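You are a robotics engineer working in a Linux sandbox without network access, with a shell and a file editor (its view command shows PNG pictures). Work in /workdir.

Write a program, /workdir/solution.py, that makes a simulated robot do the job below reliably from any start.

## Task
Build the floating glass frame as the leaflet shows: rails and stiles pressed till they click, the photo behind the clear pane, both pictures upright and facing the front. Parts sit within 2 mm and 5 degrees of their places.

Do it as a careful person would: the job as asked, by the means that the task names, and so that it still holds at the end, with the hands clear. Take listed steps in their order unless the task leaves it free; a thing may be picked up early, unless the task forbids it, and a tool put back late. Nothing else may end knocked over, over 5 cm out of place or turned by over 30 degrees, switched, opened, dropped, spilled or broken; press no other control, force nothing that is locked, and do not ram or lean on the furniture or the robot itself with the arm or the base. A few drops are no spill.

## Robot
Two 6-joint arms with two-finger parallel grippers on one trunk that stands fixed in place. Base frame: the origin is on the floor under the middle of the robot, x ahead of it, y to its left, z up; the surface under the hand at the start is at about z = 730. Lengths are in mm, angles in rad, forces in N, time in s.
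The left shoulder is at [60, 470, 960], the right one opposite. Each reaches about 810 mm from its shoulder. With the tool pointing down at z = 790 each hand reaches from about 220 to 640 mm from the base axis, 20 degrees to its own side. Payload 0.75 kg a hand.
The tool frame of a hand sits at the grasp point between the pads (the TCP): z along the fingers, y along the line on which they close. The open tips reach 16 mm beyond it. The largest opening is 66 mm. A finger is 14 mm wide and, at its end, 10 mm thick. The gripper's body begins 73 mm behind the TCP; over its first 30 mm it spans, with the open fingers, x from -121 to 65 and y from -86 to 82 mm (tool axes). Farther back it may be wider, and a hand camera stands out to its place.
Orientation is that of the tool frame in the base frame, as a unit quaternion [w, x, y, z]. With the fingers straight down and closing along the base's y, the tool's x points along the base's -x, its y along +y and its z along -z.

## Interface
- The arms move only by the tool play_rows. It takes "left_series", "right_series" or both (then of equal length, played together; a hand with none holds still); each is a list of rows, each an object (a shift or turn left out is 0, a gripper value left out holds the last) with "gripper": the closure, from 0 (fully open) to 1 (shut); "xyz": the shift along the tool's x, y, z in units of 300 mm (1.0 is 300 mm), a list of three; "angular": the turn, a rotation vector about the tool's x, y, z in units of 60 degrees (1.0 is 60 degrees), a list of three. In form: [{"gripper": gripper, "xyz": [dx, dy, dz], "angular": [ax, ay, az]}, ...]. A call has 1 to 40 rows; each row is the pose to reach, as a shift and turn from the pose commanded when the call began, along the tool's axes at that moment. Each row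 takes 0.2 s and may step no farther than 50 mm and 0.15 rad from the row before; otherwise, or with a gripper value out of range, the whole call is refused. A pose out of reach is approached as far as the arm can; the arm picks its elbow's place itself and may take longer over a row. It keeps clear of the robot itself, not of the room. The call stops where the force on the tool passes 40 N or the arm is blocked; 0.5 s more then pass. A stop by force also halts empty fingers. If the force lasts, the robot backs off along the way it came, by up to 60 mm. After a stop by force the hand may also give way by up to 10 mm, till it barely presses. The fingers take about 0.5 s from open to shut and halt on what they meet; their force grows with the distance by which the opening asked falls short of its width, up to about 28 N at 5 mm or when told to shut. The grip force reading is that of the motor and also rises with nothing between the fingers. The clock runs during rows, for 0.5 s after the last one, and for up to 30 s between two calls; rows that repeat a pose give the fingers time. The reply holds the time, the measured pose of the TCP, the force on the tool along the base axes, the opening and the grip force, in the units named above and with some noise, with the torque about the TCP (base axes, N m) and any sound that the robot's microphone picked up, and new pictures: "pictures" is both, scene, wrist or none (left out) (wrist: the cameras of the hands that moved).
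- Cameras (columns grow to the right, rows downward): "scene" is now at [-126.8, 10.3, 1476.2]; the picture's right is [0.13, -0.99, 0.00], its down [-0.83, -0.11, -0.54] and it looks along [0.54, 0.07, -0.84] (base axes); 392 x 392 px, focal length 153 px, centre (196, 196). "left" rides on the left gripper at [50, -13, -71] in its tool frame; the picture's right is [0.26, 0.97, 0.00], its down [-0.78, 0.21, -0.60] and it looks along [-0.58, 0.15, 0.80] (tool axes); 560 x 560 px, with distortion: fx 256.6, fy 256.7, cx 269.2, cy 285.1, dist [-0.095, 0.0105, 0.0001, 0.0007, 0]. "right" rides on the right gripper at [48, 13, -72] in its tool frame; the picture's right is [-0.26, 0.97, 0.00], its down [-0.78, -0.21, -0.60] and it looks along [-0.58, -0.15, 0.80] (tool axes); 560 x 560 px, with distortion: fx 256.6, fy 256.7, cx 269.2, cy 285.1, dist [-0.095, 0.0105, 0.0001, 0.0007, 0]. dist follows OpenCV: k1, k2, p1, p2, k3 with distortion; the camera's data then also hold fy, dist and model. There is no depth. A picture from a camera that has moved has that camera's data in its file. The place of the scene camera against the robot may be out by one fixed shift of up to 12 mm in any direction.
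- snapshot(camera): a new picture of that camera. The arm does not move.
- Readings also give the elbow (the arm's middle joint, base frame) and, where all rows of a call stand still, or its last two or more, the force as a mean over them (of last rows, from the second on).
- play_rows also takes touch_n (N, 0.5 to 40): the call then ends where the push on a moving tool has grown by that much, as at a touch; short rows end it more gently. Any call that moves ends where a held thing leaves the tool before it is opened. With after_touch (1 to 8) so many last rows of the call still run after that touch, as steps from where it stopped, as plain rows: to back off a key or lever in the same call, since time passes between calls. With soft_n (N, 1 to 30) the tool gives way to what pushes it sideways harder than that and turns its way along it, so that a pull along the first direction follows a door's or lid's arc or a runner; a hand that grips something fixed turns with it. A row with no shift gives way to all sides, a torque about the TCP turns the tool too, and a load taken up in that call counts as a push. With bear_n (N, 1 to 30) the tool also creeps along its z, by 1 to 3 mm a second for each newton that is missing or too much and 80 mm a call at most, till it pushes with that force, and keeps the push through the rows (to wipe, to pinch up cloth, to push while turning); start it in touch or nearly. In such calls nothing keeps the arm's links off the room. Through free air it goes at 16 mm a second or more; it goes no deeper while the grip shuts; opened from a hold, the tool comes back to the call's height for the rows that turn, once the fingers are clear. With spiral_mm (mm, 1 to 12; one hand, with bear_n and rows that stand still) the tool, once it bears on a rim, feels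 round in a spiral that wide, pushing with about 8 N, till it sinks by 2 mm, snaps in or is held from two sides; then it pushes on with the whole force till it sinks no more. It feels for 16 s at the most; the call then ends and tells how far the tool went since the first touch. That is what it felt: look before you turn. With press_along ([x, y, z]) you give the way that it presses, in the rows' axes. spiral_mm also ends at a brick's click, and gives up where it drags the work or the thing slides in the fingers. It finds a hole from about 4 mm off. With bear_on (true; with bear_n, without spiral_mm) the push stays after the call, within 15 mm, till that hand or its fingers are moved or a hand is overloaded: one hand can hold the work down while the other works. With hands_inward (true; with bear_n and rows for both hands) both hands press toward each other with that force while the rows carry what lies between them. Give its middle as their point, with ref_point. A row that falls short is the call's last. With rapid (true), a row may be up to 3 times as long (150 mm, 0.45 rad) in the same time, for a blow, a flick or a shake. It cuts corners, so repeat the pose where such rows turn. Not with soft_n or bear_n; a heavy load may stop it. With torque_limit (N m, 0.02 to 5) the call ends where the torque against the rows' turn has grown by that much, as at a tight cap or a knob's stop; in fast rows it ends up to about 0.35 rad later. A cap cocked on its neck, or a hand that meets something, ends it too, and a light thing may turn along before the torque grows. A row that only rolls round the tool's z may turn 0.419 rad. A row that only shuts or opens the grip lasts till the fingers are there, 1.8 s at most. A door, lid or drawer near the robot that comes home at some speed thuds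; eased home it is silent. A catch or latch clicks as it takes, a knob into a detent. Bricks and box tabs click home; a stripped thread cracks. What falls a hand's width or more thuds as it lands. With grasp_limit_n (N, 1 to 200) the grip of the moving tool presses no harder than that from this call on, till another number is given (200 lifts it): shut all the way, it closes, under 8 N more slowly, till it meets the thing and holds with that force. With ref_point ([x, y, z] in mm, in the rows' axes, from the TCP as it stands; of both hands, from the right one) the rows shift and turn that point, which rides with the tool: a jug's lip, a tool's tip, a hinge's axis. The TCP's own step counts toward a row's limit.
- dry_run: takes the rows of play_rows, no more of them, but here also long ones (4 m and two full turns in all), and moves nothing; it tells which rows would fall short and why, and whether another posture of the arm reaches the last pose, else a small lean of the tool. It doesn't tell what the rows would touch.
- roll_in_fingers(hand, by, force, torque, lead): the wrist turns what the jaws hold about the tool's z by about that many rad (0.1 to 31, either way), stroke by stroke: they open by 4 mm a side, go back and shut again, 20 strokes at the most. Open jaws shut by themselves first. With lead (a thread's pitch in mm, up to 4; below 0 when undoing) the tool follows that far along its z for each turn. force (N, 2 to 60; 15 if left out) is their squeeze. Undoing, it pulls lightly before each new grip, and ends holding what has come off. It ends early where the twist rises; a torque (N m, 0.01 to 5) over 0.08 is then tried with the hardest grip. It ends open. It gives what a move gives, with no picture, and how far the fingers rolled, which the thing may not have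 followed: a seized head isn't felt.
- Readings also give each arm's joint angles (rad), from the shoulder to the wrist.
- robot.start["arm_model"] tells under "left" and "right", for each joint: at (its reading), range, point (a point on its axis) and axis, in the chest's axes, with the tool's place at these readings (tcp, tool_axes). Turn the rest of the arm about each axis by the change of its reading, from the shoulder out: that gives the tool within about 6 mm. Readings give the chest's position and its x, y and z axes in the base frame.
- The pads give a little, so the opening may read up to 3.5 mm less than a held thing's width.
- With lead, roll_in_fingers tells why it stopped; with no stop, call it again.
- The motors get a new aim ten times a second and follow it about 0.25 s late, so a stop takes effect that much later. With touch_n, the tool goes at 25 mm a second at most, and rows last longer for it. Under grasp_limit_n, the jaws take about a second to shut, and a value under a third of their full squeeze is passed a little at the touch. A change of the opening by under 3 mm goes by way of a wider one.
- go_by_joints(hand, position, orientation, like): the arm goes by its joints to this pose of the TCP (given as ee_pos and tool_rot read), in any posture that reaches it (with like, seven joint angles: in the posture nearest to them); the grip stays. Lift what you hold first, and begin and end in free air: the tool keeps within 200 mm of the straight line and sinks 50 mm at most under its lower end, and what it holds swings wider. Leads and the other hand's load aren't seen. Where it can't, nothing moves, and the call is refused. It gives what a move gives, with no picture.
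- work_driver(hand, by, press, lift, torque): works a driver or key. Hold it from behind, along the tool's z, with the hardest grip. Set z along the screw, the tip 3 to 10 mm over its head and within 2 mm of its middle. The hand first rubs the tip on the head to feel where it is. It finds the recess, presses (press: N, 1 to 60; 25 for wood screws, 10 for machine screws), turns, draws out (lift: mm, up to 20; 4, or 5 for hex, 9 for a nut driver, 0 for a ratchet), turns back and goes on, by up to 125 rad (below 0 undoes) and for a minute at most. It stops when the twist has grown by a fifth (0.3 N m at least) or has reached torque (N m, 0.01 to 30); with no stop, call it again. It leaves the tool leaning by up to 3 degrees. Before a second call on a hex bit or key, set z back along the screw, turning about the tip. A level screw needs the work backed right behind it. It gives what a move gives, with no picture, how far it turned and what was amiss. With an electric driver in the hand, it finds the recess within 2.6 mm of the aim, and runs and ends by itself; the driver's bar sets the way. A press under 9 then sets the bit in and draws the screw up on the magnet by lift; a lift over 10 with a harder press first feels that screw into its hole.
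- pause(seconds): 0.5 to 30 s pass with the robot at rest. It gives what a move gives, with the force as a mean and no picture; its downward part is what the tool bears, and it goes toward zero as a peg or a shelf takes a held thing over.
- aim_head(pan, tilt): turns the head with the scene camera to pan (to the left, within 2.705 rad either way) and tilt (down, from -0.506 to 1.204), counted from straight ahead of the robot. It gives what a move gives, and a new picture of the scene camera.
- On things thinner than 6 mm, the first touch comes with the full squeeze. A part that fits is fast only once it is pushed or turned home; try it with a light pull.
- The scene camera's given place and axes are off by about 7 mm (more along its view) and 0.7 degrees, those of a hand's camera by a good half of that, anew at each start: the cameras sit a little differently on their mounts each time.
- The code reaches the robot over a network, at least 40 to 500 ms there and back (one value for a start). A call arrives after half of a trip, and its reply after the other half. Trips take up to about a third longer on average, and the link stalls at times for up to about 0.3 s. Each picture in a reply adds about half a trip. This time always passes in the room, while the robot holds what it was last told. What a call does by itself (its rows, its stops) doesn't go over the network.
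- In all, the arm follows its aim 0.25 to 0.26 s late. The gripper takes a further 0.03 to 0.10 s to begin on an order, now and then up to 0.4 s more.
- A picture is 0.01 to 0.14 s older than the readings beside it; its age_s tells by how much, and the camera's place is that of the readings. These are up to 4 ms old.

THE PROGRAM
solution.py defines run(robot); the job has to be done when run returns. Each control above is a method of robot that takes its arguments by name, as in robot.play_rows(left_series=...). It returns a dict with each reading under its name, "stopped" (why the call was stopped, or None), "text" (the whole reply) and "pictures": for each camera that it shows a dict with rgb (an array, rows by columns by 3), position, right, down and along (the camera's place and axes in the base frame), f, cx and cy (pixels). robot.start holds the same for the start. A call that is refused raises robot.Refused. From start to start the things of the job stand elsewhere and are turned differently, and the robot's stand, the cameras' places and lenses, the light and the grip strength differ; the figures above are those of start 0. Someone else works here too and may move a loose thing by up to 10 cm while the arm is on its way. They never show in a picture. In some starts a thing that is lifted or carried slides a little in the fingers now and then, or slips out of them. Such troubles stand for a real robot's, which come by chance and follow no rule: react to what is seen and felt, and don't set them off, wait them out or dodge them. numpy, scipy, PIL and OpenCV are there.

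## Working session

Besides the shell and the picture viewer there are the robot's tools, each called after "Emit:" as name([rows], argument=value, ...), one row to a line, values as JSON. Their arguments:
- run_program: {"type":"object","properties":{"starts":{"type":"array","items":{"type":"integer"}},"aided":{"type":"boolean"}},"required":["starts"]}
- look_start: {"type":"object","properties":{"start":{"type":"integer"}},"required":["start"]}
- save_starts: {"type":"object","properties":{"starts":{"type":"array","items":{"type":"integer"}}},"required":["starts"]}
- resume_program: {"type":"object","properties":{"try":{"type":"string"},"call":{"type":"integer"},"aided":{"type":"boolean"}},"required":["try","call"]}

Start 0 reads:
t: 0.0
left_ee_pos: [339.4, 101.3, 1033.2]
left_tool_rot: [-0.003, 0.001, 1.0, 0.005]
left_contact_force: [0.4, 0.0, 0.9]
left_torque: [0.0, -0.01, 0.04]
left_opening: 65.8
left_gripper_force: 0.1
left_joint angles: [0.923, 0.377, 0.0, 1.141, 0.0, 1.635, 0.92]
left_elbow: [161.3, 337.3, 1218.6]
right_ee_pos: [369.4, -264.9, 1094.5]
right_tool_rot: [-0.004, -0.001, 1.0, -0.004]
right_contact_force: [-0.8, -0.6, -0.4]
right_torque: [0.06, -0.02, -0.01]
right_opening: 66.1
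right_gripper_force: 0.1
right_joint angles: [0.586, 0.054, 0.0, 1.389, -0.002, 1.709, 0.585]
right_elbow: [124.0, -425.1, 1254.2]
chest position: [0.1, 0.0, 960.1]
chest axes: [[1.0, 0.0, 0.0], [0.0, 1.0, 0.0], [0.0, 0.0, 1.0]]
head pan, tilt: [0.127, 0.997]
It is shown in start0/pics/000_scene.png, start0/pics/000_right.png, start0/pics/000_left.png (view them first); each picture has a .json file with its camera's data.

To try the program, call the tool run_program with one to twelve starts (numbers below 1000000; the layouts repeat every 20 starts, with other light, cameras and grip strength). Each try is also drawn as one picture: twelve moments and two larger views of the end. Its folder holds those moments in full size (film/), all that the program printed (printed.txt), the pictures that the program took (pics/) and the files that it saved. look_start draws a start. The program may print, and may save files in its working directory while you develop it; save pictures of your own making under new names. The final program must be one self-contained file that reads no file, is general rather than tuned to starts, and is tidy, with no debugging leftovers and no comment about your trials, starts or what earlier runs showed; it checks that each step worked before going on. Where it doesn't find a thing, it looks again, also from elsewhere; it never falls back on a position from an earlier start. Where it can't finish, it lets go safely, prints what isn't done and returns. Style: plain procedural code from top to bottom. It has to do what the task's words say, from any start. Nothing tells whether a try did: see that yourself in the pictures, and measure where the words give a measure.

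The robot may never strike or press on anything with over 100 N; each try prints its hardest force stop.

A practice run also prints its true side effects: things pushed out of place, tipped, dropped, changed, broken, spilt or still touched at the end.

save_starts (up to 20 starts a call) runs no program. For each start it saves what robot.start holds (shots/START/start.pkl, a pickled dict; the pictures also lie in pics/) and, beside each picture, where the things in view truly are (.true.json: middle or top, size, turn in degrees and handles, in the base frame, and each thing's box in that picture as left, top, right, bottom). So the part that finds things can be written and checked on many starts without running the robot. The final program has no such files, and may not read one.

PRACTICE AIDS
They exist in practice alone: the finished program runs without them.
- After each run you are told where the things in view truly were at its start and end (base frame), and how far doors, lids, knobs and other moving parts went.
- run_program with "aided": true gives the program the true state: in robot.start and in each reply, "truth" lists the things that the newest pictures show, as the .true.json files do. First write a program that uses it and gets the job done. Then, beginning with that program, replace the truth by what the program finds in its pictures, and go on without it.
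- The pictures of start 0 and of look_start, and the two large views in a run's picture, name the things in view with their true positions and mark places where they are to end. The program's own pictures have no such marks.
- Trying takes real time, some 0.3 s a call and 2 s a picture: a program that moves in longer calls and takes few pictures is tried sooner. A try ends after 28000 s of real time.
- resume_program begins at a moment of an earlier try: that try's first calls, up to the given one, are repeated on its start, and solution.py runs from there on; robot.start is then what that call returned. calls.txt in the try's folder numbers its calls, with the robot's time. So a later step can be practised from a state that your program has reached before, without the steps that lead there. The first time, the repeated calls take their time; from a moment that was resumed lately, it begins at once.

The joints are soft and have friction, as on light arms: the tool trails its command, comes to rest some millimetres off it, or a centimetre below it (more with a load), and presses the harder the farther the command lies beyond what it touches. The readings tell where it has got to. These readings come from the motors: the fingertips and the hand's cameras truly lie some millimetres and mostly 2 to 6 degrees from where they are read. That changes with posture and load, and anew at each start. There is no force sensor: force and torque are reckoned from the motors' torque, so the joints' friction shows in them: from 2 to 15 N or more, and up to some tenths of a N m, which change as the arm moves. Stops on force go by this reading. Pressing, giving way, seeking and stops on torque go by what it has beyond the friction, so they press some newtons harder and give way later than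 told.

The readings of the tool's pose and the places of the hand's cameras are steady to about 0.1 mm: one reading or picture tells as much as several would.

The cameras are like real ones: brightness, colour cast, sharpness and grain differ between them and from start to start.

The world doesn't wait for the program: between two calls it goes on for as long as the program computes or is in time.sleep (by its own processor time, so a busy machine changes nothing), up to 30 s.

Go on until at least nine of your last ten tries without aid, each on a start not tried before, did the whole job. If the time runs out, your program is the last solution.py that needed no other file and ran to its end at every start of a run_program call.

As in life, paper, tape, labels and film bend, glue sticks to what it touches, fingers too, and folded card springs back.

```bash
cd /workdir; ls -laR . | head -50; for f in start0/pics/*.json; do echo $f; cat $f; echo; done; nproc; free -g; python3 -V
```

```text
.:
total 16
drwxr-xr-x  4 agent agent 4096 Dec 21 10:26 .
drwxr-xr-x 22 root  root  4096 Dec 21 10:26 ..
drwxr-xr-x  2 agent agent 4096 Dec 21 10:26 pics
drwxr-xr-x  3 agent agent 4096 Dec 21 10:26 start0

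./pics:
total 8
drwxr-xr-x 2 agent agent 4096 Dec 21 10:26 .
drwxr-xr-x 4 agent agent 4096 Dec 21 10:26 ..

./start0:
total 12
drwxr-xr-x 3 agent agent 4096 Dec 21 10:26 .
drwxr-xr-x 4 agent agent 4096 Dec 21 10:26 ..
drwxr-xr-x 2 agent agent 4096 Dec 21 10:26 pics

./start0/pics:
total 1052
drwxr-xr-x 2 agent agent   4096 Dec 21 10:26 .
drwxr-xr-x 3 agent agent   4096 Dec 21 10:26 ..
-rw-r--r-- 1 agent agent    271 Jan  1  1970 000_left.json
-rw-r--r-- 1 agent agent 420308 Jan  1  1970 000_left.png
-rw-r--r-- 1 agent agent    275 Jan  1  1970 000_right.json
-rw-r--r-- 1 agent agent 403511 Jan  1  1970 000_right.png
-rw-r--r-- 1 agent agent    195 Jan  1  1970 000_scene.json
-rw-r--r-- 1 agent agent 228124 Jan  1  1970 000_scene.png
start0/pics/000_left.json
{"position": [289.4, 88.1, 1103.6], "right": [-0.2543, 0.967, 0.0101], "down": [0.7795, 0.1988, 0.5939], "along": [0.5723, 0.1589, -0.8045], "f": 256.6, "cx": 269.2, "cy": 285.1, "fy": 256.7, "dist": [-0.095, 0.0105, 0.0001, 0.0007, 0], "model": "radial", "age_s": 0.045}
start0/pics/000_right.json
{"position": [321.1, -252.2, 1167.6], "right": [0.2544, 0.9671, -0.0098], "down": [0.7795, -0.1991, 0.594], "along": [0.5724, -0.1587, -0.8045], "f": 256.6, "cx": 269.2, "cy": 285.1, "fy": 256.7, "dist": [-0.095, 0.0105, 0.0001, 0.0007, 0], "model": "radial", "age_s": 0.036}
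start0/pics/000_scene.json
{"position": [-126.8, 10.3, 1476.2], "right": [0.127, -0.9919, 0.0], "down": [-0.8325, -0.1066, -0.5437], "along": [0.5393, 0.0691, -0.8393], "f": 153.1, "cx": 196.0, "cy": 196.0, "age_s": 0.035}
2
               total        used        free      shared  buff/cache   available
Mem:               3           0           3           0           0           3
Swap:              0           0           0
Python 3.13.15
```

View /workdir/start0/pics/000_scene.png

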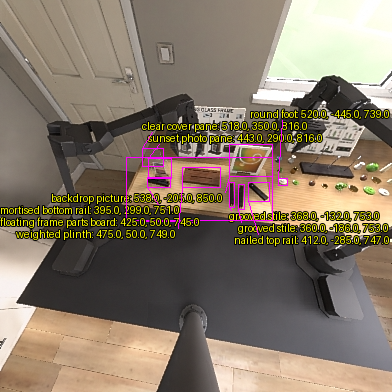

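View /workdir/start0/pics/000_right.png

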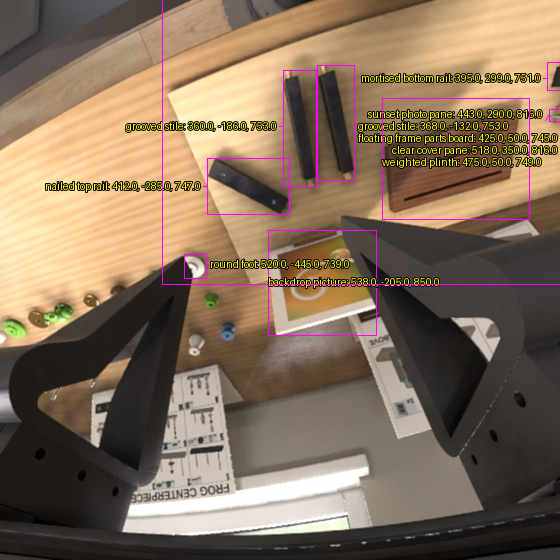

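View /workdir/start0/pics/000_left.png

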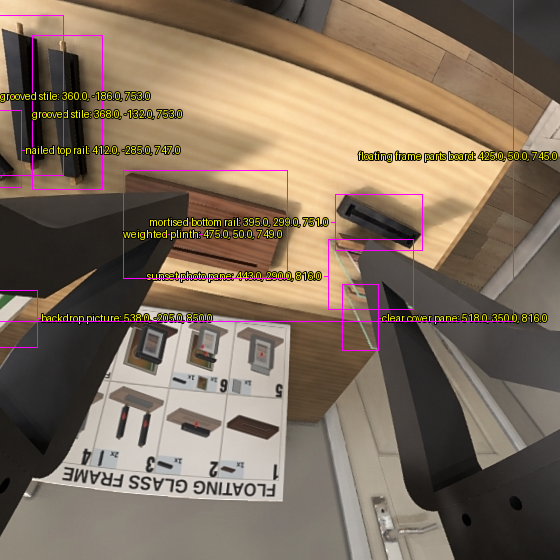

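Emit:
save_starts(starts=[0,1,2,3,4,5,6,7,8,9,10,11,12,13,14,15,16,17,18,19])

```text
shots/0: start.pkl, pics/000_scene.true.json, pics/000_right.true.json, pics/000_left.true.json
shots/1: start.pkl, pics/000_scene.true.json, pics/000_right.true.json, pics/000_left.true.json
shots/2: start.pkl, pics/000_scene.true.json, pics/000_right.true.json, pics/000_left.true.json
shots/3: start.pkl, pics/000_scene.true.json, pics/000_right.true.json, pics/000_left.true.json
shots/4: start.pkl, pics/000_scene.true.json, pics/000_right.true.json, pics/000_left.true.json
shots/5: start.pkl, pics/000_scene.true.json, pics/000_right.true.json, pics/000_left.true.json
shots/6: start.pkl, pics/000_scene.true.json, pics/000_right.true.json, pics/000_left.true.json
shots/7: start.pkl, pics/000_scene.true.json, pics/000_right.true.json, pics/000_left.true.json
shots/8: start.pkl, pics/000_scene.true.json, pics/000_right.true.json, pics/000_left.true.json
shots/9: start.pkl, pics/000_scene.true.json, pics/000_right.true.json, pics/000_left.true.json
shots/10: start.pkl, pics/000_scene.true.json, pics/000_right.true.json, pics/000_left.true.json
shots/11: start.pkl, pics/000_scene.true.json, pics/000_right.true.json, pics/000_left.true.json
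shots/12: start.pkl, pics/000_scene.true.json, pics/000_right.true.json, pics/000_left.true.json
shots/13: start.pkl, pics/000_scene.true.json, pics/000_right.true.json, pics/000_left.true.json
shots/14: start.pkl, pics/000_scene.true.json, pics/000_right.true.json, pics/000_left.true.json
shots/15: start.pkl, pics/000_scene.true.json, pics/000_right.true.json, pics/000_left.true.json
shots/16: start.pkl, pics/000_scene.true.json, pics/000_right.true.json, pics/000_left.true.json
shots/17: start.pkl, pics/000_scene.true.json, pics/000_right.true.json, pics/000_left.true.json
shots/18: start.pkl, pics/000_scene.true.json, pics/000_right.true.json, pics/000_left.true.json
shots/19: start.pkl, pics/000_scene.true.json, pics/000_right.true.json, pics/000_left.true.json
```

Emit:
look_start(start=1)

```text
t: 0.0
left_ee_pos: [370.4, 655.5, 975.4]
left_tool_rot: [-0.016, 0.0, 1.0, -0.01]
left_contact_force: [0.5, -0.5, 0.2]
left_torque: [0.01, 0.02, 0.02]
left_opening: 66.0
left_gripper_force: 0.1
left_joint angles: [-0.539, 0.068, 0.0, 1.773, 0.0, 1.337, -0.539]
left_elbow: [127.6, 511.6, 1252.5]
right_ee_pos: [401.3, -245.3, 1028.5]
right_tool_rot: [-0.004, -0.001, 1.0, -0.003]
right_contact_force: [0.2, 0.4, -0.2]
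right_torque: [-0.02, 0.02, -0.01]
right_opening: 66.1
right_gripper_force: 0.1
right_joint angles: [0.583, 0.176, 0.0, 1.449, -0.002, 1.527, 0.579]
right_elbow: [155.4, -409.8, 1244.2]
chest position: [-0.0, -0.1, 960.0]
chest axes: [[1.0, 0.0, 0.0], [0.0, 1.0, 0.0], [0.0, 0.0, 1.0]]
head pan, tilt: [0.073, 0.855]
pictures: runs/002_start1/pics/000_scene.png, runs/002_start1/pics/000_right.png, runs/002_start1/pics/000_left.png
```

```bash
cd /workdir; ls -la shots/0 shots/0/pics runs/* ; python3 -c "
import pickle,json
s=pickle.load(open('shots/0/start.pkl','rb'))
for k,v in s.items():
    if k=='pictures':
        for c,p in v.items(): print(c,{a:(b if a!='rgb' else b.shape) for a,b in p.items()})
    else: print(k,':',v)
"; cat shots/0/pics/000_scene.true.json
```

```text
runs/002_start1:
total 12
drwxr-xr-x 3 agent agent 4096 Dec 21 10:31 .
drwxr-xr-x 3 agent agent 4096 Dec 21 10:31 ..
drwxr-xr-x 2 agent agent 4096 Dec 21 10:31 pics

shots/0:
total 2308
drwxr-xr-x  3 agent agent    4096 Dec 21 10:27 .
drwxr-xr-x 22 agent agent    4096 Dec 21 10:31 ..
drwxr-xr-x  2 agent agent    4096 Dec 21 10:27 pics
-rw-r--r--  1 agent agent 2347541 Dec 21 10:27 start.pkl

shots/0/pics:
total 1048
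drwxr-xr-x 2 agent agent   4096 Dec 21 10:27 .
drwxr-xr-x 3 agent agent   4096 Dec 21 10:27 ..
-rw-r--r-- 1 agent agent    271 Jan  1  1970 000_left.json
-rw-r--r-- 1 agent agent 416719 Jan  1  1970 000_left.png
-rw-r--r-- 1 agent agent   1760 Jan  1  1970 000_left.true.json
-rw-r--r-- 1 agent agent    275 Jan  1  1970 000_right.json
-rw-r--r-- 1 agent agent 397846 Jan  1  1970 000_right.png
-rw-r--r-- 1 agent agent   1790 Jan  1  1970 000_right.true.json
-rw-r--r-- 1 agent agent    195 Jan  1  1970 000_scene.json
-rw-r--r-- 1 agent agent 220779 Jan  1  1970 000_scene.png
-rw-r--r-- 1 agent agent   1795 Jan  1  1970 000_scene.true.json
stopped : None
text : t: 0.0
left_ee_pos: [339.4, 101.3, 1033.2]
left_tool_rot: [-0.003, 0.001, 1.0, 0.005]
left_contact_force: [0.4, 0.0, 0.9]
left_torque: [0.0, -0.01, 0.04]
left_opening: 65.8
left_gripper_force: 0.1
left_joint angles: [0.923, 0.377, 0.0, 1.141, 0.0, 1.635, 0.92]
left_elbow: [161.3, 337.3, 1218.6]
right_ee_pos: [369.4, -264.9, 1094.5]
right_tool_rot: [-0.004, -0.001, 1.0, -0.004]
right_contact_force: [-0.8, -0.6, -0.4]
right_torque: [0.06, -0.02, -0.01]
right_opening: 66.1
right_gripper_force: 0.1
right_joint angles: [0.586, 0.054, 0.0, 1.389, -0.002, 1.709, 0.585]
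right_elbow: [124.0, -425.1, 1254.2]
chest position: [0.1, 0.0, 960.1]
chest axes: [[1.0, 0.0, 0.0], [0.0, 1.0, 0.0], [0.0, 0.0, 1.0]]
head pan, tilt: [0.127, 0.997]
t : 0.0
left_ee_pos : [339.4, 101.3, 1033.2]
left_tool_rot : [-0.003, 0.001, 1.0, 0.005]
left_contact_force : [0.4, 0.0, 0.9]
left_torque : [0.0, -0.01, 0.04]
left_opening : 65.8
left_gripper_force : 0.1
left_joint angles : [0.923, 0.377, 0.0, 1.141, 0.0, 1.635, 0.92]
left_elbow : [161.3, 337.3, 1218.6]
right_ee_pos : [369.4, -264.9, 1094.5]
right_tool_rot : [-0.004, -0.001, 1.0, -0.004]
right_contact_force : [-0.8, -0.6, -0.4]
right_torque : [0.06, -0.02, -0.01]
right_opening : 66.1
right_gripper_force : 0.1
right_joint angles : [0.586, 0.054, 0.0, 1.389, -0.002, 1.709, 0.585]
right_elbow : [124.0, -425.1, 1254.2]
chest position : [0.1, 0.0, 960.1]
chest axes : [[1.0, 0.0, 0.0], [0.0, 1.0, 0.0], [0.0, 0.0, 1.0]]
head pan, tilt : [0.127, 0.997]
scene {'position': array([-126.8,   10.3, 1476.2]), 'right': array([ 0.127 , -0.9919,  0.    ]), 'down': array([-0.8325, -0.1066, -0.5437]), 'along': array([ 0.5393,  0.0691, -0.8393]), 'f': 153.1, 'cx': 196.0, 'cy': 196.0, 'age_s': 0.035, 'rgb': (392, 392, 3)}
right {'position': array([ 321.1, -252.2, 1167.6]), 'right': array([ 0.2544,  0.9671, -0.0098]), 'down': array([ 0.7795, -0.1991,  0.594 ]), 'along': array([ 0.5724, -0.1587, -0.8045]), 'f': 256.6, 'cx': 269.2, 'cy': 285.1, 'fy': 256.7, 'dist': array([-0.095 ,  0.0105,  0.0001,  0.0007,  0.    ]), 'model': 'radial', 'age_s': 0.036, 'rgb': (560, 560, 3)}
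left {'position': array([ 289.4,   88.1, 1103.6]), 'right': array([-0.2543,  0.967 ,  0.0101]), 'down': array([0.7795, 0.1988, 0.5939]), 'along': array([ 0.5723,  0.1589, -0.8045]), 'f': 256.6, 'cx': 269.2, 'cy': 285.1, 'fy': 256.7, 'dist': array([-0.095 ,  0.0105,  0.0001,  0.0007,  0.    ]), 'model': 'radial', 'age_s': 0.045, 'rgb': (560, 560, 3)}
arm_model : {'left': {'at': [0.92258, 0.37664, 0.00017, 1.14214, 0.00035, 1.63572, 0.91944], 'range': [[-3.05433, 3.05433], [-1.81514, 1.22173], [0.0, 0.0], [0.03491, 3.10669], [-3.05433, 3.05433], [-1.8326, 2.19911], [-3.05433, 3.05433]], 'point': [[60.0, 470.0, -48.0], [60.0, 470.0, 0.0], [60.0, 470.0, 0.0], [160.1, 337.9, 257.1], [280.7, 178.7, 267.5], [341.0, 99.1, 272.7], [340.1, 100.2, 168.0]], 'axis': [[0.0, 0.0, -1.0], [0.7971, 0.6038, 0.0], [0.0, 0.0, 0.0], [0.7971, 0.6038, 0.0], [-0.603, 0.796, -0.0521], [0.7971, 0.6038, -0.0004], [0.0081, -0.01, 0.9999]], 'slides': [False, False, False, False, False, False, False], 'tcp': [339.4, 101.1, 73.0], 'tool_axes': [[-1.0, 0.0024, 0.0073], [0.0024, 0.9999, 0.01], [-0.0073, 0.01, -0.9999]]}, 'right': {'at': [0.5873, 0.05463, 0.0, 1.38928, -0.00175, 1.7085, 0.58503], 'range': [[-3.05433, 3.05433], [-1.81514, 1.22173], [0.0, 0.0], [0.03491, 3.10669], [-3.05433, 3.05433], [-1.8326, 2.19911], [-3.05433, 3.05433]], 'point': [[60.0, -470.0, -48.1], [60.0, -470.0, 0.0], [60.0, -470.0, 0.0], [123.1, -428.0, 296.3], [288.3, -318.1, 321.6], [370.8, -263.1, 334.3], [370.0, -263.9, 229.6]], 'axis': [[0.0, 0.0, 1.0], [-0.5541, 0.8324, 0.0], [0.0, 0.0, 0.0], [-0.5541, 0.8324, 0.0], [0.8257, 0.5497, 0.1266], [-0.5539, 0.8326, -0.0018], [-0.0079, -0.0074, -0.9999]], 'slides': [False, False, False, False, False, False, False], 'tcp': [369.3, -264.6, 134.6], 'tool_axes': [[-1.0, -0.0012, 0.0071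], [-0.0012, 1.0, -0.0074], [-0.0071, -0.0074, -0.9999]]}}
{"time_s": 0.0, "things": [{"name": "sunset photo pane", "centre": [443.0, 290.0, 816.0], "size": [105.0, 3.0, 146.0], "yaw": -90.0, "tilt": 1, "foot_top_z": [743.0, 889.0], "box": [148, 158, 171, 178]}, {"name": "clear cover pane", "centre": [518.0, 350.0, 816.0], "size": [105.0, 3.0, 146.0], "yaw": -90.0, "tilt": 1, "foot_top_z": [743.0, 889.0], "box": [142, 148, 163, 166]}, {"name": "backdrop picture", "centre": [538.0, -205.0, 850.0], "size": [180.0, 5.0, 215.0], "yaw": -90.0, "tilt": 1, "foot_top_z": [743.0, 958.0], "box": [229, 144, 272, 176]}, {"name": "mortised bottom rail", "centre": [395.0, 299.0, 751.0], "size": [132.0, 28.0, 24.0], "yaw": -98.0, "tilt": 0, "foot_top_z": [739.0, 763.0], "box": [147, 177, 170, 187]}, {"name": "grooved stile", "centre": [368.0, -132.0, 753.0], "size": [18.0, 28.0, 159.0], "yaw": -88.0, "tilt": 90, "foot_top_z": [739.0, 767.0], "box": [229, 182, 234, 207]}, {"name": "grooved stile", "centre": [360.0, -186.0, 753.0], "size": [18.0, 28.0, 159.0], "yaw": -93.0, "tilt": 90, "foot_top_z": [739.0, 767.0], "box": [238, 184, 244, 209]}, {"name": "nailed top rail", "centre": [412.0, -285.0, 747.0], "size": [132.0, 28.0, 17.0], "yaw": -137.0, "tilt": 0, "foot_top_z": [739.0, 756.0], "box": [248, 182, 269, 201]}, {"name": "floating frame parts board", "centre": [425.0, 50.0, 745.0], "size": [800.0, 350.0, 31.0], "yaw": -90.0, "tilt": 0, "foot_top_z": [730.0, 761.0], "box": [126, 157, 272, 220]}, {"name": "weighted plinth", "centre": [475.0, 50.0, 749.0], "size": [220.0, 110.0, 20.0], "yaw": -90.0, "tilt": 0, "foot_top_z": [739.0, 759.0], "box": [182, 167, 220, 187]}, {"name": "round foot", "centre": [520.0, -445.0, 739.0], "size": [50.0, 50.0, 18.0], "yaw": -90.0, "tilt": 0, "foot_top_z":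 [730.0, 748.0], "box": [278, 178, 287, 185]}]}
```

View /workdir/runs/002_start1/pics/000_scene.png

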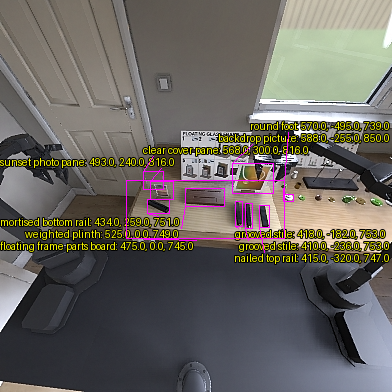

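```bash
cd /workdir; cat > tab.py <<'E'
import json,pickle,numpy as np
for s in range(20):
    th={}
    st=pickle.load(open(f'shots/{s}/start.pkl','rb'))
    T=json.load(open(f'shots/{s}/pics/000_scene.true.json'))['things']
    print('---',s, st['left_ee_pos'],st['right_ee_pos'],st['head pan, tilt'],st['chest position'],np.round(st['pictures']['scene']['position']),st['pictures']['scene']['f'],st['pictures']['left']['f'])
    for t in T:
        print('   ',t['name'][:22].ljust(22),t['centre'],t['size'],t['yaw'],t['tilt'])
E
python3 tab.py | head -130
```

```text
--- 0 [339.4, 101.3, 1033.2] [369.4, -264.9, 1094.5] [0.127, 0.997] [0.1, 0.0, 960.1] [-127.   10. 1476.] 153.1 256.6
    sunset photo pane      [443.0, 290.0, 816.0] [105.0, 3.0, 146.0] -90.0 1
    clear cover pane       [518.0, 350.0, 816.0] [105.0, 3.0, 146.0] -90.0 1
    backdrop picture       [538.0, -205.0, 850.0] [180.0, 5.0, 215.0] -90.0 1
    mortised bottom rail   [395.0, 299.0, 751.0] [132.0, 28.0, 24.0] -98.0 0
    grooved stile          [368.0, -132.0, 753.0] [18.0, 28.0, 159.0] -88.0 90
    grooved stile          [360.0, -186.0, 753.0] [18.0, 28.0, 159.0] -93.0 90
    nailed top rail        [412.0, -285.0, 747.0] [132.0, 28.0, 17.0] -137.0 0
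    floating frame parts b [425.0, 50.0, 745.0] [800.0, 350.0, 31.0] -90.0 0
    weighted plinth        [475.0, 50.0, 749.0] [220.0, 110.0, 20.0] -90.0 0
    round foot             [520.0, -445.0, 739.0] [50.0, 50.0, 18.0] -90.0 0
--- 1 [370.4, 655.5, 975.4] [401.3, -245.3, 1028.5] [0.073, 0.855] [-0.0, -0.1, 960.0] [-116.    7. 1488.] 166.6 256.6
    sunset photo pane      [493.0, 240.0, 816.0] [105.0, 3.0, 146.0] -90.0 1
    clear cover pane       [568.0, 300.0, 816.0] [105.0, 3.0, 146.0] -90.0 1
    backdrop picture       [588.0, -255.0, 850.0] [180.0, 5.0, 215.0] -90.0 1
    mortised bottom rail   [434.0, 259.0, 751.0] [132.0, 28.0, 24.0] 66.0 0
    grooved stile          [418.0, -182.0, 753.0] [18.0, 28.0, 159.0] -88.0 90
    grooved stile          [410.0, -236.0, 753.0] [18.0, 28.0, 159.0] -93.0 90
    nailed top rail        [415.0, -320.0, 747.0] [132.0, 28.0, 17.0] -2.0 0
    weighted plinth        [525.0, 0.0, 749.0] [220.0, 110.0, 20.0] -90.0 0
    floating frame parts b [475.0, 0.0, 745.0] [800.0, 350.0, 31.0] -90.0 0
    round foot             [570.0, -495.0, 739.0] [50.0, 50.0, 18.0] -90.0 0
--- 2 [332.6, 122.1, 985.9] [304.2, -182.0, 1104.1] [0.087, 0.929] [0.0, -0.1, 960.0] [-121.    8. 1482.] 187.2 256.6
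    sunset photo pane      [443.0, 290.0, 816.0] [105.0, 3.0, 146.0] -90.0 1
    clear cover pane       [518.0, 350.0, 816.0] [105.0, 3.0, 146.0] -90.0 1
    backdrop picture       [538.0, -205.0, 850.0] [180.0, 5.0, 215.0] -90.0 1
    mortised bottom rail   [402.0, 293.0, 751.0] [132.0, 28.0, 24.0] 96.0 0
    grooved stile          [368.0, -132.0, 753.0] [18.0, 28.0, 159.0] -88.0 90
    grooved stile          [360.0, -186.0, 753.0] [18.0, 28.0, 159.0] -93.0 90
    nailed top rail        [365.0, -270.0, 747.0] [132.0, 28.0, 17.0] -2.0 0
    floating frame parts b [425.0, 50.0, 745.0] [800.0, 350.0, 31.0] -90.0 0
    weighted plinth        [475.0, 50.0, 749.0] [220.0, 110.0, 20.0] -90.0 0
--- 3 [344.0, 84.6, 1015.9] [374.3, -186.1, 1023.0] [-0.023, 0.981] [-0.1, 0.2, 959.8] [-125.   -2. 1477.] 150.5 256.6
    sunset photo pane      [443.0, 290.0, 816.0] [105.0, 3.0, 146.0] -90.0 1
    clear cover pane       [518.0, 350.0, 816.0] [105.0, 3.0, 146.0] -90.0 1
    backdrop picture       [538.0, -205.0, 850.0] [180.0, 5.0, 215.0] -90.0 1
    mortised bottom rail   [335.0, 301.0, 751.0] [132.0, 28.0, 24.0] 73.0 0
    grooved stile          [368.0, -132.0, 753.0] [18.0, 28.0, 159.0] -88.0 90
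    grooved stile          [360.0, -186.0, 753.0] [18.0, 28.0, 159.0] -93.0 90
    nailed top rail        [346.0, -259.0, 747.0] [132.0, 28.0, 17.0] -177.0 0
    floating frame parts b [425.0, 50.0, 745.0] [800.0, 350.0, 31.0] -90.0 0
    weighted plinth        [475.0, 50.0, 749.0] [220.0, 110.0, 20.0] -90.0 0
    round foot             [520.0, -445.0, 739.0] [50.0, 50.0, 18.0] -90.0 0
    floating glass frame l [750.0, 6.0, 863.0] [420.0, 193.0, 265.0] -80.0 0
--- 4 [348.0, 689.1, 980.4] [312.8, -166.3, 1102.6] [-0.077, 0.644] [0.2, 0.1, 960.0] [-104.   -8. 1509.] 160.2 256.6
    sunset photo pane      [543.0, 290.0, 816.0] [105.0, 3.0, 146.0] -90.0 1
    clear cover pane       [618.0, 350.0, 816.0] [105.0, 3.0, 146.0] -90.0 1
    backdrop picture       [638.0, -205.0, 850.0] [180.0, 5.0, 215.0] -90.0 1
    mortised bottom rail   [478.0, 288.0, 751.0] [132.0, 28.0, 24.0] 103.0 0
    grooved stile          [468.0, -132.0, 753.0] [18.0, 28.0, 159.0] -88.0 90
    grooved stile          [460.0, -186.0, 753.0] [18.0, 28.0, 159.0] -93.0 90
    nailed top rail        [465.0, -270.0, 747.0] [132.0, 28.0, 17.0] -2.0 0
--- 5 [340.8, 95.0, 986.0] [362.1, -209.7, 1026.3] [0.021, 0.888] [-0.2, 0.1, 959.9] [-118.    2. 1485.] 191.9 256.6
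    sunset photo pane      [443.0, 290.0, 816.0] [105.0, 3.0, 146.0] -90.0 1
    clear cover pane       [518.0, 350.0, 816.0] [105.0, 3.0, 146.0] -90.0 1
    backdrop picture       [538.0, -205.0, 850.0] [180.0, 5.0, 215.0] -90.0 1
    mortised bottom rail   [359.0, 300.0, 751.0] [132.0, 28.0, 24.0] -127.0 0
    grooved stile          [368.0, -132.0, 753.0] [18.0, 28.0, 159.0] -88.0 90
    grooved stile          [360.0, -186.0, 753.0] [18.0, 28.0, 159.0] -93.0 90
    nailed top rail        [365.0, -270.0, 747.0] [132.0, 28.0, 17.0] -2.0 0
    floating frame parts b [425.0, 50.0, 745.0] [800.0, 350.0, 31.0] -90.0 0
    weighted plinth        [475.0, 50.0, 749.0] [220.0, 110.0, 20.0] -90.0 0
    round foot             [520.0, -445.0, 739.0] [50.0, 50.0, 18.0] -90.0 0
    tapered stem           [610.0, -445.0, 741.0] [32.0, 32.0, 22.0] -90.0 0
--- 6 [333.9, 118.4, 1034.8] [319.0, -153.0, 1054.0] [0.066, 0.827] [-0.1, -0.1, 960.0] [-114.    6. 1491.] 183.1 256.6
    sunset photo pane      [493.0, 340.0, 816.0] [105.0, 3.0, 146.0] -90.0 1
    clear cover pane       [568.0, 400.0, 816.0] [105.0, 3.0, 146.0] -90.0 1
    backdrop picture       [588.0, -155.0, 850.0] [180.0, 5.0, 215.0] -90.0 1
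    mortised bottom rail   [407.0, 342.0, 751.0] [132.0, 28.0, 24.0] 154.0 0
    grooved stile          [418.0, -82.0, 753.0] [18.0, 28.0, 159.0] -88.0 90
    grooved stile          [410.0, -136.0, 753.0] [18.0, 28.0, 159.0] -93.0 90
    nailed top rail        [415.0, -220.0, 747.0] [132.0, 28.0, 17.0] -2.0 0
    floating frame parts b [475.0, 100.0, 745.0] [800.0, 350.0, 31.0] -90.0 0
    weighted plinth        [525.0, 100.0, 749.0] [220.0, 110.0, 20.0] -90.0 0
--- 7 [277.9, 83.6, 1063.7] [317.0, -158.9, 1038.5] [0.14, 1.058] [0.1, 0.1, 960.2] [-132.   10. 1471.] 163.3 256.6
    sunset photo pane      [443.0, 290.0, 816.0] [105.0, 3.0, 146.0] -90.0 1
    clear cover pane       [518.0, 350.0, 816.0] [105.0, 3.0, 146.0] -90.0 1
    backdrop picture       [538.0, -205.0, 850.0] [180.0, 5.0, 215.0] -90.0 1
    mortised bottom rail   [359.0, 303.0, 751.0] [132.0, 28.0, 24.0] -51.0 0
    grooved stile          [368.0, -132.0, 753.0] [18.0, 28.0, 159.0] -88.0 90
    grooved stile          [360.0, -186.0, 753.0] [18.0, 28.0, 159.0] -93.0 90
    nailed top rail        [365.0, -270.0, 747.0] [132.0, 28.0, 17.0] -2.0 0
    floating frame parts b [425.0, 50.0, 745.0] [800.0, 350.0, 31.0] -90.0 0
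    weighted plinth        [475.0, 50.0, 749.0] [220.0, 110.0, 20.0] -90.0 0
--- 8 [323.6, 144.2, 1048.5] [342.6, -88.9, 1031.9] [0.14, 0.915] [-0.0, 0.0, 960.0] [-121.   12. 1483.] 203.1 256.6
    sunset photo pane      [443.0, 390.0, 816.0] [105.0, 3.0, 146.0] -90.0 1
    clear cover pane       [518.0, 450.0, 816.0] [105.0, 3.0, 146.0] -90.0 1
    backdrop picture       [538.0, -105.0, 850.0] [180.0, 5.0, 215.0] -90.0 1
    mortised bottom rail   [317.0, 408.0, 751.0] [132.0, 28.0, 24.0] 146.0 0
    grooved stile          [368.0, -32.0, 753.0] [18.0, 28.0, 159.0] -88.0 90
    grooved stile          [360.0, -86.0, 753.0] [18.0, 28.0, 159.0] -93.0 90
    nailed top rail        [365.0, -170.0, 747.0] [132.0, 28.0, 17.0] -2.0 0
    floating frame parts b [425.0, 150.0, 745.0] [800.0, 350.0, 31.0] -90.0 0
    weighted plinth        [475.0, 150.0, 749.0] [220.0, 110.0, 20.0] -90.0 0
    round foot             [520.0, -345.0, 739.0] [50.0, 50.0, 18.0] -90.0 0
--- 9 [312.8, 167.2, 1077.2] [367.6, -198.8, 1040.3] [0.169, 0.723] [0.1, -0.1, 960.1] [-109.   17. 1501.] 191.6 256.6
    sunset photo pane      [493.0, 340.0, 816.0] [105.0, 3.0, 146.0] -90.0 1
    clear cover pane       [568.0, 400.0, 816.0] [105.0, 3.0, 146.0] -90.0 1
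    backdrop picture       [588.0, -155.0, 850.0] [180.0, 5.0, 215.0] -90.0 1
    mortised bottom rail   [368.0, 353.0, 751.0] [132.0, 28.0, 24.0] 150.0 0
    grooved stile          [418.0, -82.0, 753.0] [18.0, 28.0, 159.0] -88.0 90
    grooved stile          [410.0, -136.0, 753.0] [18.0, 28.0, 159.0] -93.0 90
    nailed top rail        [415.0, -220.0, 747.0] [132.0, 28.0, 17.0] -2.0 0
    floating frame parts b [475.0, 100.0, 745.0] [800.0, 350.0, 31.0] -90.0 0
    weighted plinth        [525.0, 100.0, 749.0] [220.0, 110.0, 20.0] -90.0 0
    round foot             [570.0, -395.0, 739.0] [50.0, 50.0, 18.0] -90.0 0
--- 10 [351.4, 44.6, 985.0] [352.3, -225.8, 1058.6] [-0.012, 0.834] [0.1, -0.1, 959.9] [-1.14e+02 -1.00e+00  1.49e+03] 194.0 256.6
    sunset photo pane      [443.0, 240.0, 816.0] [105.0, 3.0, 146.0] -90.0 1
    clear cover pane       [518.0, 300.0, 816.0] [105.0, 3.0, 146.0] -90.0 1
    backdrop picture       [538.0, -255.0, 850.0] [180.0, 5.0, 215.0] -90.0 1
    mortised bottom rail   [346.0, 254.0, 751.0] [132.0, 28.0, 24.0] -5.0 0
    grooved stile          [368.0, -182.0, 753.0] [18.0, 28.0, 159.0] -88.0 90
    grooved stile          [360.0, -236.0, 753.0] [18.0, 28.0, 159.0] -93.0 90
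    nailed top rail        [365.0, -320.0, 747.0] [132.0, 28.0, 17.0] -2.0 0
    floating frame parts b [425.0, 0.0, 745.0] [800.0, 350.0, 31.0] -90.0 0
    weighted plinth        [475.0, 0.0, 749.0] [220.0, 110.0, 20.0] -90.0 0
    floating glass frame l [748.0, -29.0, 863.0] [420.0, 193.0, 265.0] -100.0 0
--- 11 [313.7, 164.6, 1089.8] [327.9, -132.7, 1008.9] [0.182, 1.033] [0.1, -0.1, 959.8] [-130.   14. 1473.] 176.1 256.6
    sunset photo pane      [443.0, 340.0, 816.0] [105.0, 3.0, 146.0] -90.0 1
    clear cover pane       [518.0, 400.0, 816.0] [105.0, 3.0, 146.0] -90.0 1
    backdrop picture       [538.0, -155.0, 850.0] [180.0, 5.0, 215.0] -90.0 1
    mortised bottom rail   [335.0, 340.0, 751.0] [132.0, 28.0, 24.0] -86.0 0
    grooved stile          [368.0, -82.0, 753.0] [18.0, 28.0, 159.0] -88.0 90
    grooved stile          [360.0, -136.0, 753.0] [18.0, 28.0, 159.0] -93.0 90
    nailed top rail        [365.0, -220.0, 747.0] [132.0, 28.0, 17.0] -2.0 0
    floating frame parts b [425.0, 100.0, 745.0] [800.0, 350.0, 31.0] -90.0 0
    weighted plinth        [475.0, 100.0, 749.0] [220.0, 110.0, 20.0] -90.0 0
    round foot             [520.0, -395.0, 739.0] [50.0, 50.0, 18.0] -90.0 0
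--- 12 [338.9, 104.5, 985.6] [324.3, -142.2, 1010.5] [0.096, 0.822] [0.1, 0.1, 959.9] [-114.    9. 1491.] 174.3 256.6
    sunset photo pane      [443.0, 340.0, 816.0] [105.0, 3.0, 146.0] -90.0 1Exception ignored on flushing sys.stdout:
BrokenPipeError: [Errno 32] Broken pipe
```

```bash
cd /workdir; python3 -c "
from PIL import Image
W=Image.new('RGB',(5*400,4*260))
for s in range(20):
    im=Image.open(f'shots/{s}/pics/000_scene.png').crop((100,110,300,240)).resize((400,260),Image.LANCZOS)
    W.paste(im,((s%5)*400,(s//5)*260))
W.save('pics/all.png')
"
```

```text
(no output)
```

View /workdir/pics/all.png

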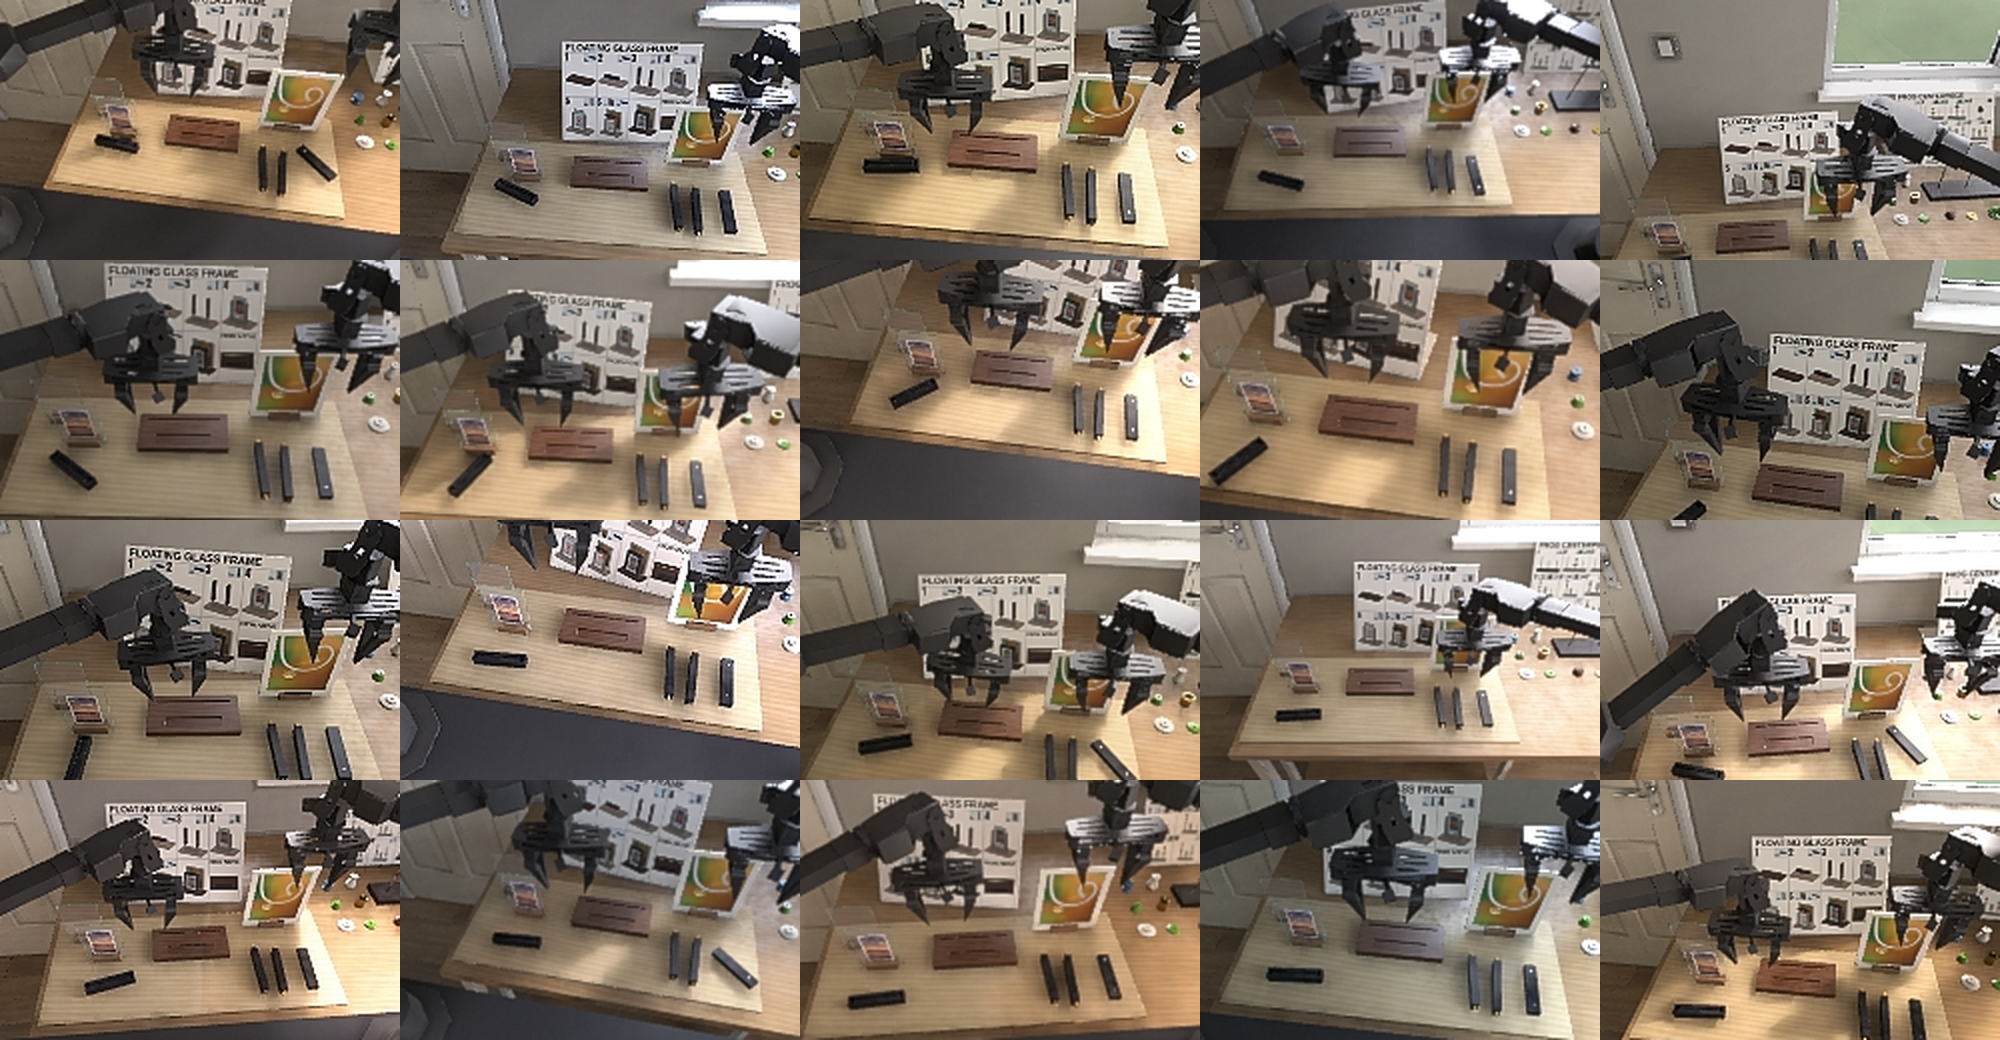

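```bash
cd /workdir; cat > tab.py <<'E'
import json,pickle,numpy as np,glob
for s in range(20):
    th={}
    st=pickle.load(open(f'shots/{s}/start.pkl','rb'))
    for c in ('scene','left','right'):
        for t in json.load(open(f'shots/{s}/pics/000_{c}.true.json'))['things']:
            n=t['name']
            if n=='grooved stile':
                n+=str(t['yaw'])
            th[n]=t
    ph=np.array(th['sunset photo pane']['centre'])
    P=ph+[32,-240,0]
    o=f"{s:2d} pl{P[:2].astype(int)} "
    for n in sorted(th):
        t=th[n]
        if any(k in n for k in('rail','stile','leaf','cover','backdrop','plinth')):
            o+=f"{n.split()[-1][:4] if 'rail' not in n else n[:4]}({t['centre'][0]-P[0]:.0f},{t['centre'][1]-P[1]:.0f},{t['yaw']:.0f}) "
    print(o)
E
python3 tab.py; python3 -c "
import pickle
for s in range(0,20,1):
    st=pickle.load(open(f'shots/{s}/start.pkl','rb'))
    print(s,st['left_ee_pos'],st['right_ee_pos'],st['pictures']['left']['f'],st['pictures']['left']['cx'],st['pictures']['right']['f'],st['pictures']['scene']['f'], st['pictures']['scene']['rgb'].shape)
"
```

```text
 0 pl[475  50] pict(63,-255,-90) pane(43,300,-90) stil(-107,-182,-88) stil(-115,-236,-93) mort(-80,249,-98) nail(-63,-335,-137) plin(0,0,-90) 
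 1 pl[525   0] pict(63,-255,-90) pane(43,300,-90) stil(-107,-182,-88) stil(-115,-236,-93) mort(-91,259,66) nail(-110,-320,-2) plin(0,0,-90) 
 2 pl[475  50] pict(63,-255,-90) pane(43,300,-90) stil(-107,-182,-88) stil(-115,-236,-93) mort(-73,243,96) nail(-110,-320,-2) plin(0,0,-90) 
 3 pl[475  50] pict(63,-255,-90) pane(43,300,-90) leaf(275,-44,-80) stil(-107,-182,-88) stil(-115,-236,-93) mort(-140,251,73) nail(-129,-309,-177) plin(0,0,-90) 
 4 pl[575  50] pict(63,-255,-90) pane(43,300,-90) stil(-107,-182,-88) stil(-115,-236,-93) mort(-97,238,103) nail(-110,-320,-2) 
 5 pl[475  50] pict(63,-255,-90) pane(43,300,-90) stil(-107,-182,-88) stil(-115,-236,-93) mort(-116,250,-127) nail(-110,-320,-2) plin(0,0,-90) 
 6 pl[525 100] pict(63,-255,-90) pane(43,300,-90) stil(-107,-182,-88) stil(-115,-236,-93) mort(-118,242,154) nail(-110,-320,-2) plin(0,0,-90) 
 7 pl[475  50] pict(63,-255,-90) pane(43,300,-90) stil(-107,-182,-88) stil(-115,-236,-93) mort(-116,253,-51) nail(-110,-320,-2) plin(0,0,-90) 
 8 pl[475 150] pict(63,-255,-90) pane(43,300,-90) stil(-107,-182,-88) stil(-115,-236,-93) mort(-158,258,146) nail(-110,-320,-2) plin(0,0,-90) 
 9 pl[525 100] pict(63,-255,-90) pane(43,300,-90) stil(-107,-182,-88) stil(-115,-236,-93) mort(-157,253,150) nail(-110,-320,-2) plin(0,0,-90) 
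10 pl[475   0] pict(63,-255,-90) pane(43,300,-90) leaf(273,-29,-100) stil(-107,-182,-88) stil(-115,-236,-93) mort(-129,254,-5) nail(-110,-320,-2) plin(0,0,-90) 
11 pl[475 100] pict(63,-255,-90) pane(43,300,-90) stil(-107,-182,-88) stil(-115,-236,-93) mort(-140,240,-86) nail(-110,-320,-2) plin(0,0,-90) 
12 pl[475 100] pict(63,-255,-90) pane(43,300,-90) leaf(279,1,-83) stil(-107,-182,-88) stil(-115,-236,-93) mort(-104,233,108) nail(-95,-337,-145) plin(0,0,-90) 
13 pl[575  50] pict(63,-255,-90) pane(43,300,-90) stil(-107,-182,-88) stil(-115,-236,-93) mort(-140,240,-86) nail(-110,-320,-2) plin(0,0,-90) 
14 pl[475 -50] pict(63,-255,-90) pane(43,300,-90) stil(-107,-182,-88) stil(-115,-236,-93) mort(-100,237,-107) nail(-52,-321,-157) plin(0,0,-90) 
15 pl[475 -50] pict(63,-255,-90) pane(43,300,-90) leaf(285,21,-93) stil(-107,-182,-88) stil(-115,-236,-93) mort(-121,224,104) nail(-110,-320,-2) plin(0,0,-90) 
16 pl[525 100] pict(63,-255,-90) pane(43,300,-90) stil(-107,-182,-88) stil(-115,-236,-93) mort(-140,240,-86) nail(-114,-336,46) plin(0,0,-90) 
17 pl[475   0] pict(63,-255,-90) pane(43,300,-90) stil(-107,-182,-88) stil(-115,-236,-93) mort(-140,240,-86) nail(-111,-336,179) plin(0,0,-90) 
18 pl[475  50] pict(63,-255,-90) pane(43,300,-90) stil(-107,-182,-88) stil(-115,-236,-93) mort(-140,240,-86) nail(-110,-320,-2) plin(0,0,-90) 
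19 pl[475  50] pict(63,-255,-90) pane(43,300,-90) stil(-107,-182,-88) stil(-115,-236,-93) mort(-140,240,-86) nail(-110,-320,-2) plin(0,0,-90) 
0 [339.4, 101.3, 1033.2] [369.4, -264.9, 1094.5] 256.6 269.2 256.6 153.1 (392, 392, 3)
1 [370.4, 655.5, 975.4] [401.3, -245.3, 1028.5] 256.6 269.2 256.6 166.6 (392, 392, 3)
2 [332.6, 122.1, 985.9] [304.2, -182.0, 1104.1] 256.6 269.2 256.6 187.2 (392, 392, 3)
3 [344.0, 84.6, 1015.9] [374.3, -186.1, 1023.0] 256.6 269.2 256.6 150.5 (392, 392, 3)
4 [348.0, 689.1, 980.4] [312.8, -166.3, 1102.6] 256.6 269.2 256.6 160.2 (392, 392, 3)
5 [340.8, 95.0, 986.0] [362.1, -209.7, 1026.3] 256.6 269.2 256.6 191.9 (392, 392, 3)
6 [333.9, 118.4, 1034.8] [319.0, -153.0, 1054.0] 256.6 269.2 256.6 183.1 (392, 392, 3)
7 [277.9, 83.6, 1063.7] [317.0, -158.9, 1038.5] 256.6 269.2 256.6 163.3 (392, 392, 3)
8 [323.6, 144.2, 1048.5] [342.6, -88.9, 1031.9] 256.6 269.2 256.6 203.1 (392, 392, 3)
9 [312.8, 167.2, 1077.2] [367.6, -198.8, 1040.3] 256.6 269.2 256.6 191.6 (392, 392, 3)
10 [351.4, 44.6, 985.0] [352.3, -225.8, 1058.6] 256.6 269.2 256.6 194.0 (392, 392, 3)
11 [313.7, 164.6, 1089.8] [327.9, -132.7, 1008.9] 256.6 269.2 256.6 176.1 (392, 392, 3)
12 [338.9, 104.5, 985.6] [324.3, -142.2, 1010.5] 256.6 269.2 256.6 174.3 (392, 392, 3)
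13 [347.9, 688.7, 979.3] [384.0, -165.0, 985.5] 256.6 269.2 256.6 152.4 (392, 392, 3)
14 [290.5, 1.7, 1050.7] [338.5, -358.3, 1041.2] 256.6 269.2 256.6 165.6 (392, 392, 3)
15 [350.9, 48.6, 985.2] [393.3, -303.1, 1042.2] 256.6 269.2 256.6 159.2 (392, 392, 3)
16 [314.3, 164.2, 1061.8] [316.7, -159.0, 1088.3] 256.6 269.2 256.6 168.1 (392, 392, 3)
17 [351.1, 48.7, 1007.7] [350.8, -228.2, 1081.5] 256.6 269.2 256.6 172.6 (392, 392, 3)
18 [282.9, 66.2, 1058.0] [362.0, -210.0, 1056.1] 256.6 269.2 256.6 181.2 (392, 392, 3)
19 [330.2, 127.5, 985.8] [368.8, -197.1, 1033.0] 256.6 269.2 256.6 163.2 (392, 392, 3)
```

```bash
mkdir -p /workdir/dev && cd /workdir && cat > dev/lib0.py <<'E'
import numpy as np, cv2, pickle, time
from scipy.spatial.transform import Rotation as Rot
np.set_printoptions(precision=2, suppress=True, linewidth=200)
S = {}
def qR(q): return Rot.from_quat([q[1], q[2], q[3], q[0]]).as_matrix()
def rv(v): return Rot.from_rotvec(v).as_matrix()
def Rx(d): return rv([np.radians(d), 0, 0])
def Ry(d): return rv([0, np.radians(d), 0])
def Rz(d): return rv([0, 0, np.radians(d)])
DOWN = np.diag([-1., 1, -1])
def meas(h, r=None):
    r = r or S['r']
    return np.array(r[h + '_ee_pos']), qR(r[h + '_tool_rot'])
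def init(robot):
    S['robot'] = robot; S['r'] = robot.start; S['log'] = []
    for h in ('left', 'right'): S[h] = meas(h)
def rows_to(h, p, R, n=None, step=40., astep=0.13, grip=None, hold=0):
    p0, R0 = S[h]
    d = R0.T @ (np.array(p, float) - p0); w = Rot.from_matrix(R0.T @ R).as_rotvec()
    n = n or max(1, int(np.ceil(max(np.linalg.norm(d) / step, np.linalg.norm(w) / astep))))
    rows = []
    for i in list(range(1, n + 1)) + [n] * hold:
        row = {'xyz': list(d * i / n / 300), 'angular': list(w * i / n / (np.pi / 3))}
        if grip is not None: row['gripper'] = grip
        rows.append(row)
    return rows
def move(h, p, R, pictures=None, hold=1, grip=None, step=40., **kw):
    if pictures: kw['pictures'] = pictures
    r = S['robot'].play_rows(**{h + '_series': rows_to(h, p, R, grip=grip, hold=hold, step=step)}, **kw)
    S['r'] = r; S[h] = (np.array(p, float), R)
    pm, Rm = meas(h)
    print(h, 'cmd', np.array(p, float), 'err', pm - p, np.degrees(Rot.from_matrix(Rm @ R.T).as_rotvec()), 'F', r[h + '_contact_force'], 'stop', r['stopped'])
    S['log'].append(r)
    return r
def save():
    pickle.dump([dict(x) for x in S['log']], open('log.pkl', 'wb'))
E
cat > dev/t1.py <<'E'
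def run(robot):
    init(robot)
    print(robot.start.get('truth'))
    r = move('left', [350, 330, 1050], DOWN); print(r['text']); print(r.keys())
    r = robot.dry_run(left_series=[{'xyz':[0,0,0.1]}]); print(r)
    r = robot.aim_head(pan=0.05, tilt=0.8); print(r['text'])
    r = move('right', [500, -20, 1000], Ry(-35) @ DOWN, 'wrist')
    r = move('right', [600, -80, 950], Ry(-45) @ DOWN, 'wrist')
    r = move('right', [600, 40, 950], Ry(-45) @ DOWN, 'wrist')
    r = move('right', [580, 130, 950], Ry(-45) @ DOWN, 'wrist')
    r = move('right', [600, 40, 880], Ry(-45) @ DOWN, 'wrist')
    r = move('right', [600, -70, 1020], Ry(-45) @ DOWN)
    r = move('right', [470, 0, 900], DOWN, 'wrist')
    r = move('right', [470, 40, 820], DOWN, 'both')
    r = move('right', [370, -160, 870], DOWN, 'wrist')
    r = move('right', [370, -160, 810], DOWN, 'wrist')
    r = move('right', [400, -280, 820], DOWN, 'wrist')
    r = move('right', [400, -280, 1000], DOWN, 'wrist')
    r = move('left', [370, 300, 980], DOWN, 'wrist')
    r = move('left', [340, 300, 880], Ry(-20)@DOWN, 'wrist')
    r = move('left', [340, 300, 1000], DOWN, 'wrist')
    print(r['text'])
    save()
E
cat dev/lib0.py dev/t1.py > solution.py
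```

```text
(no output)
```

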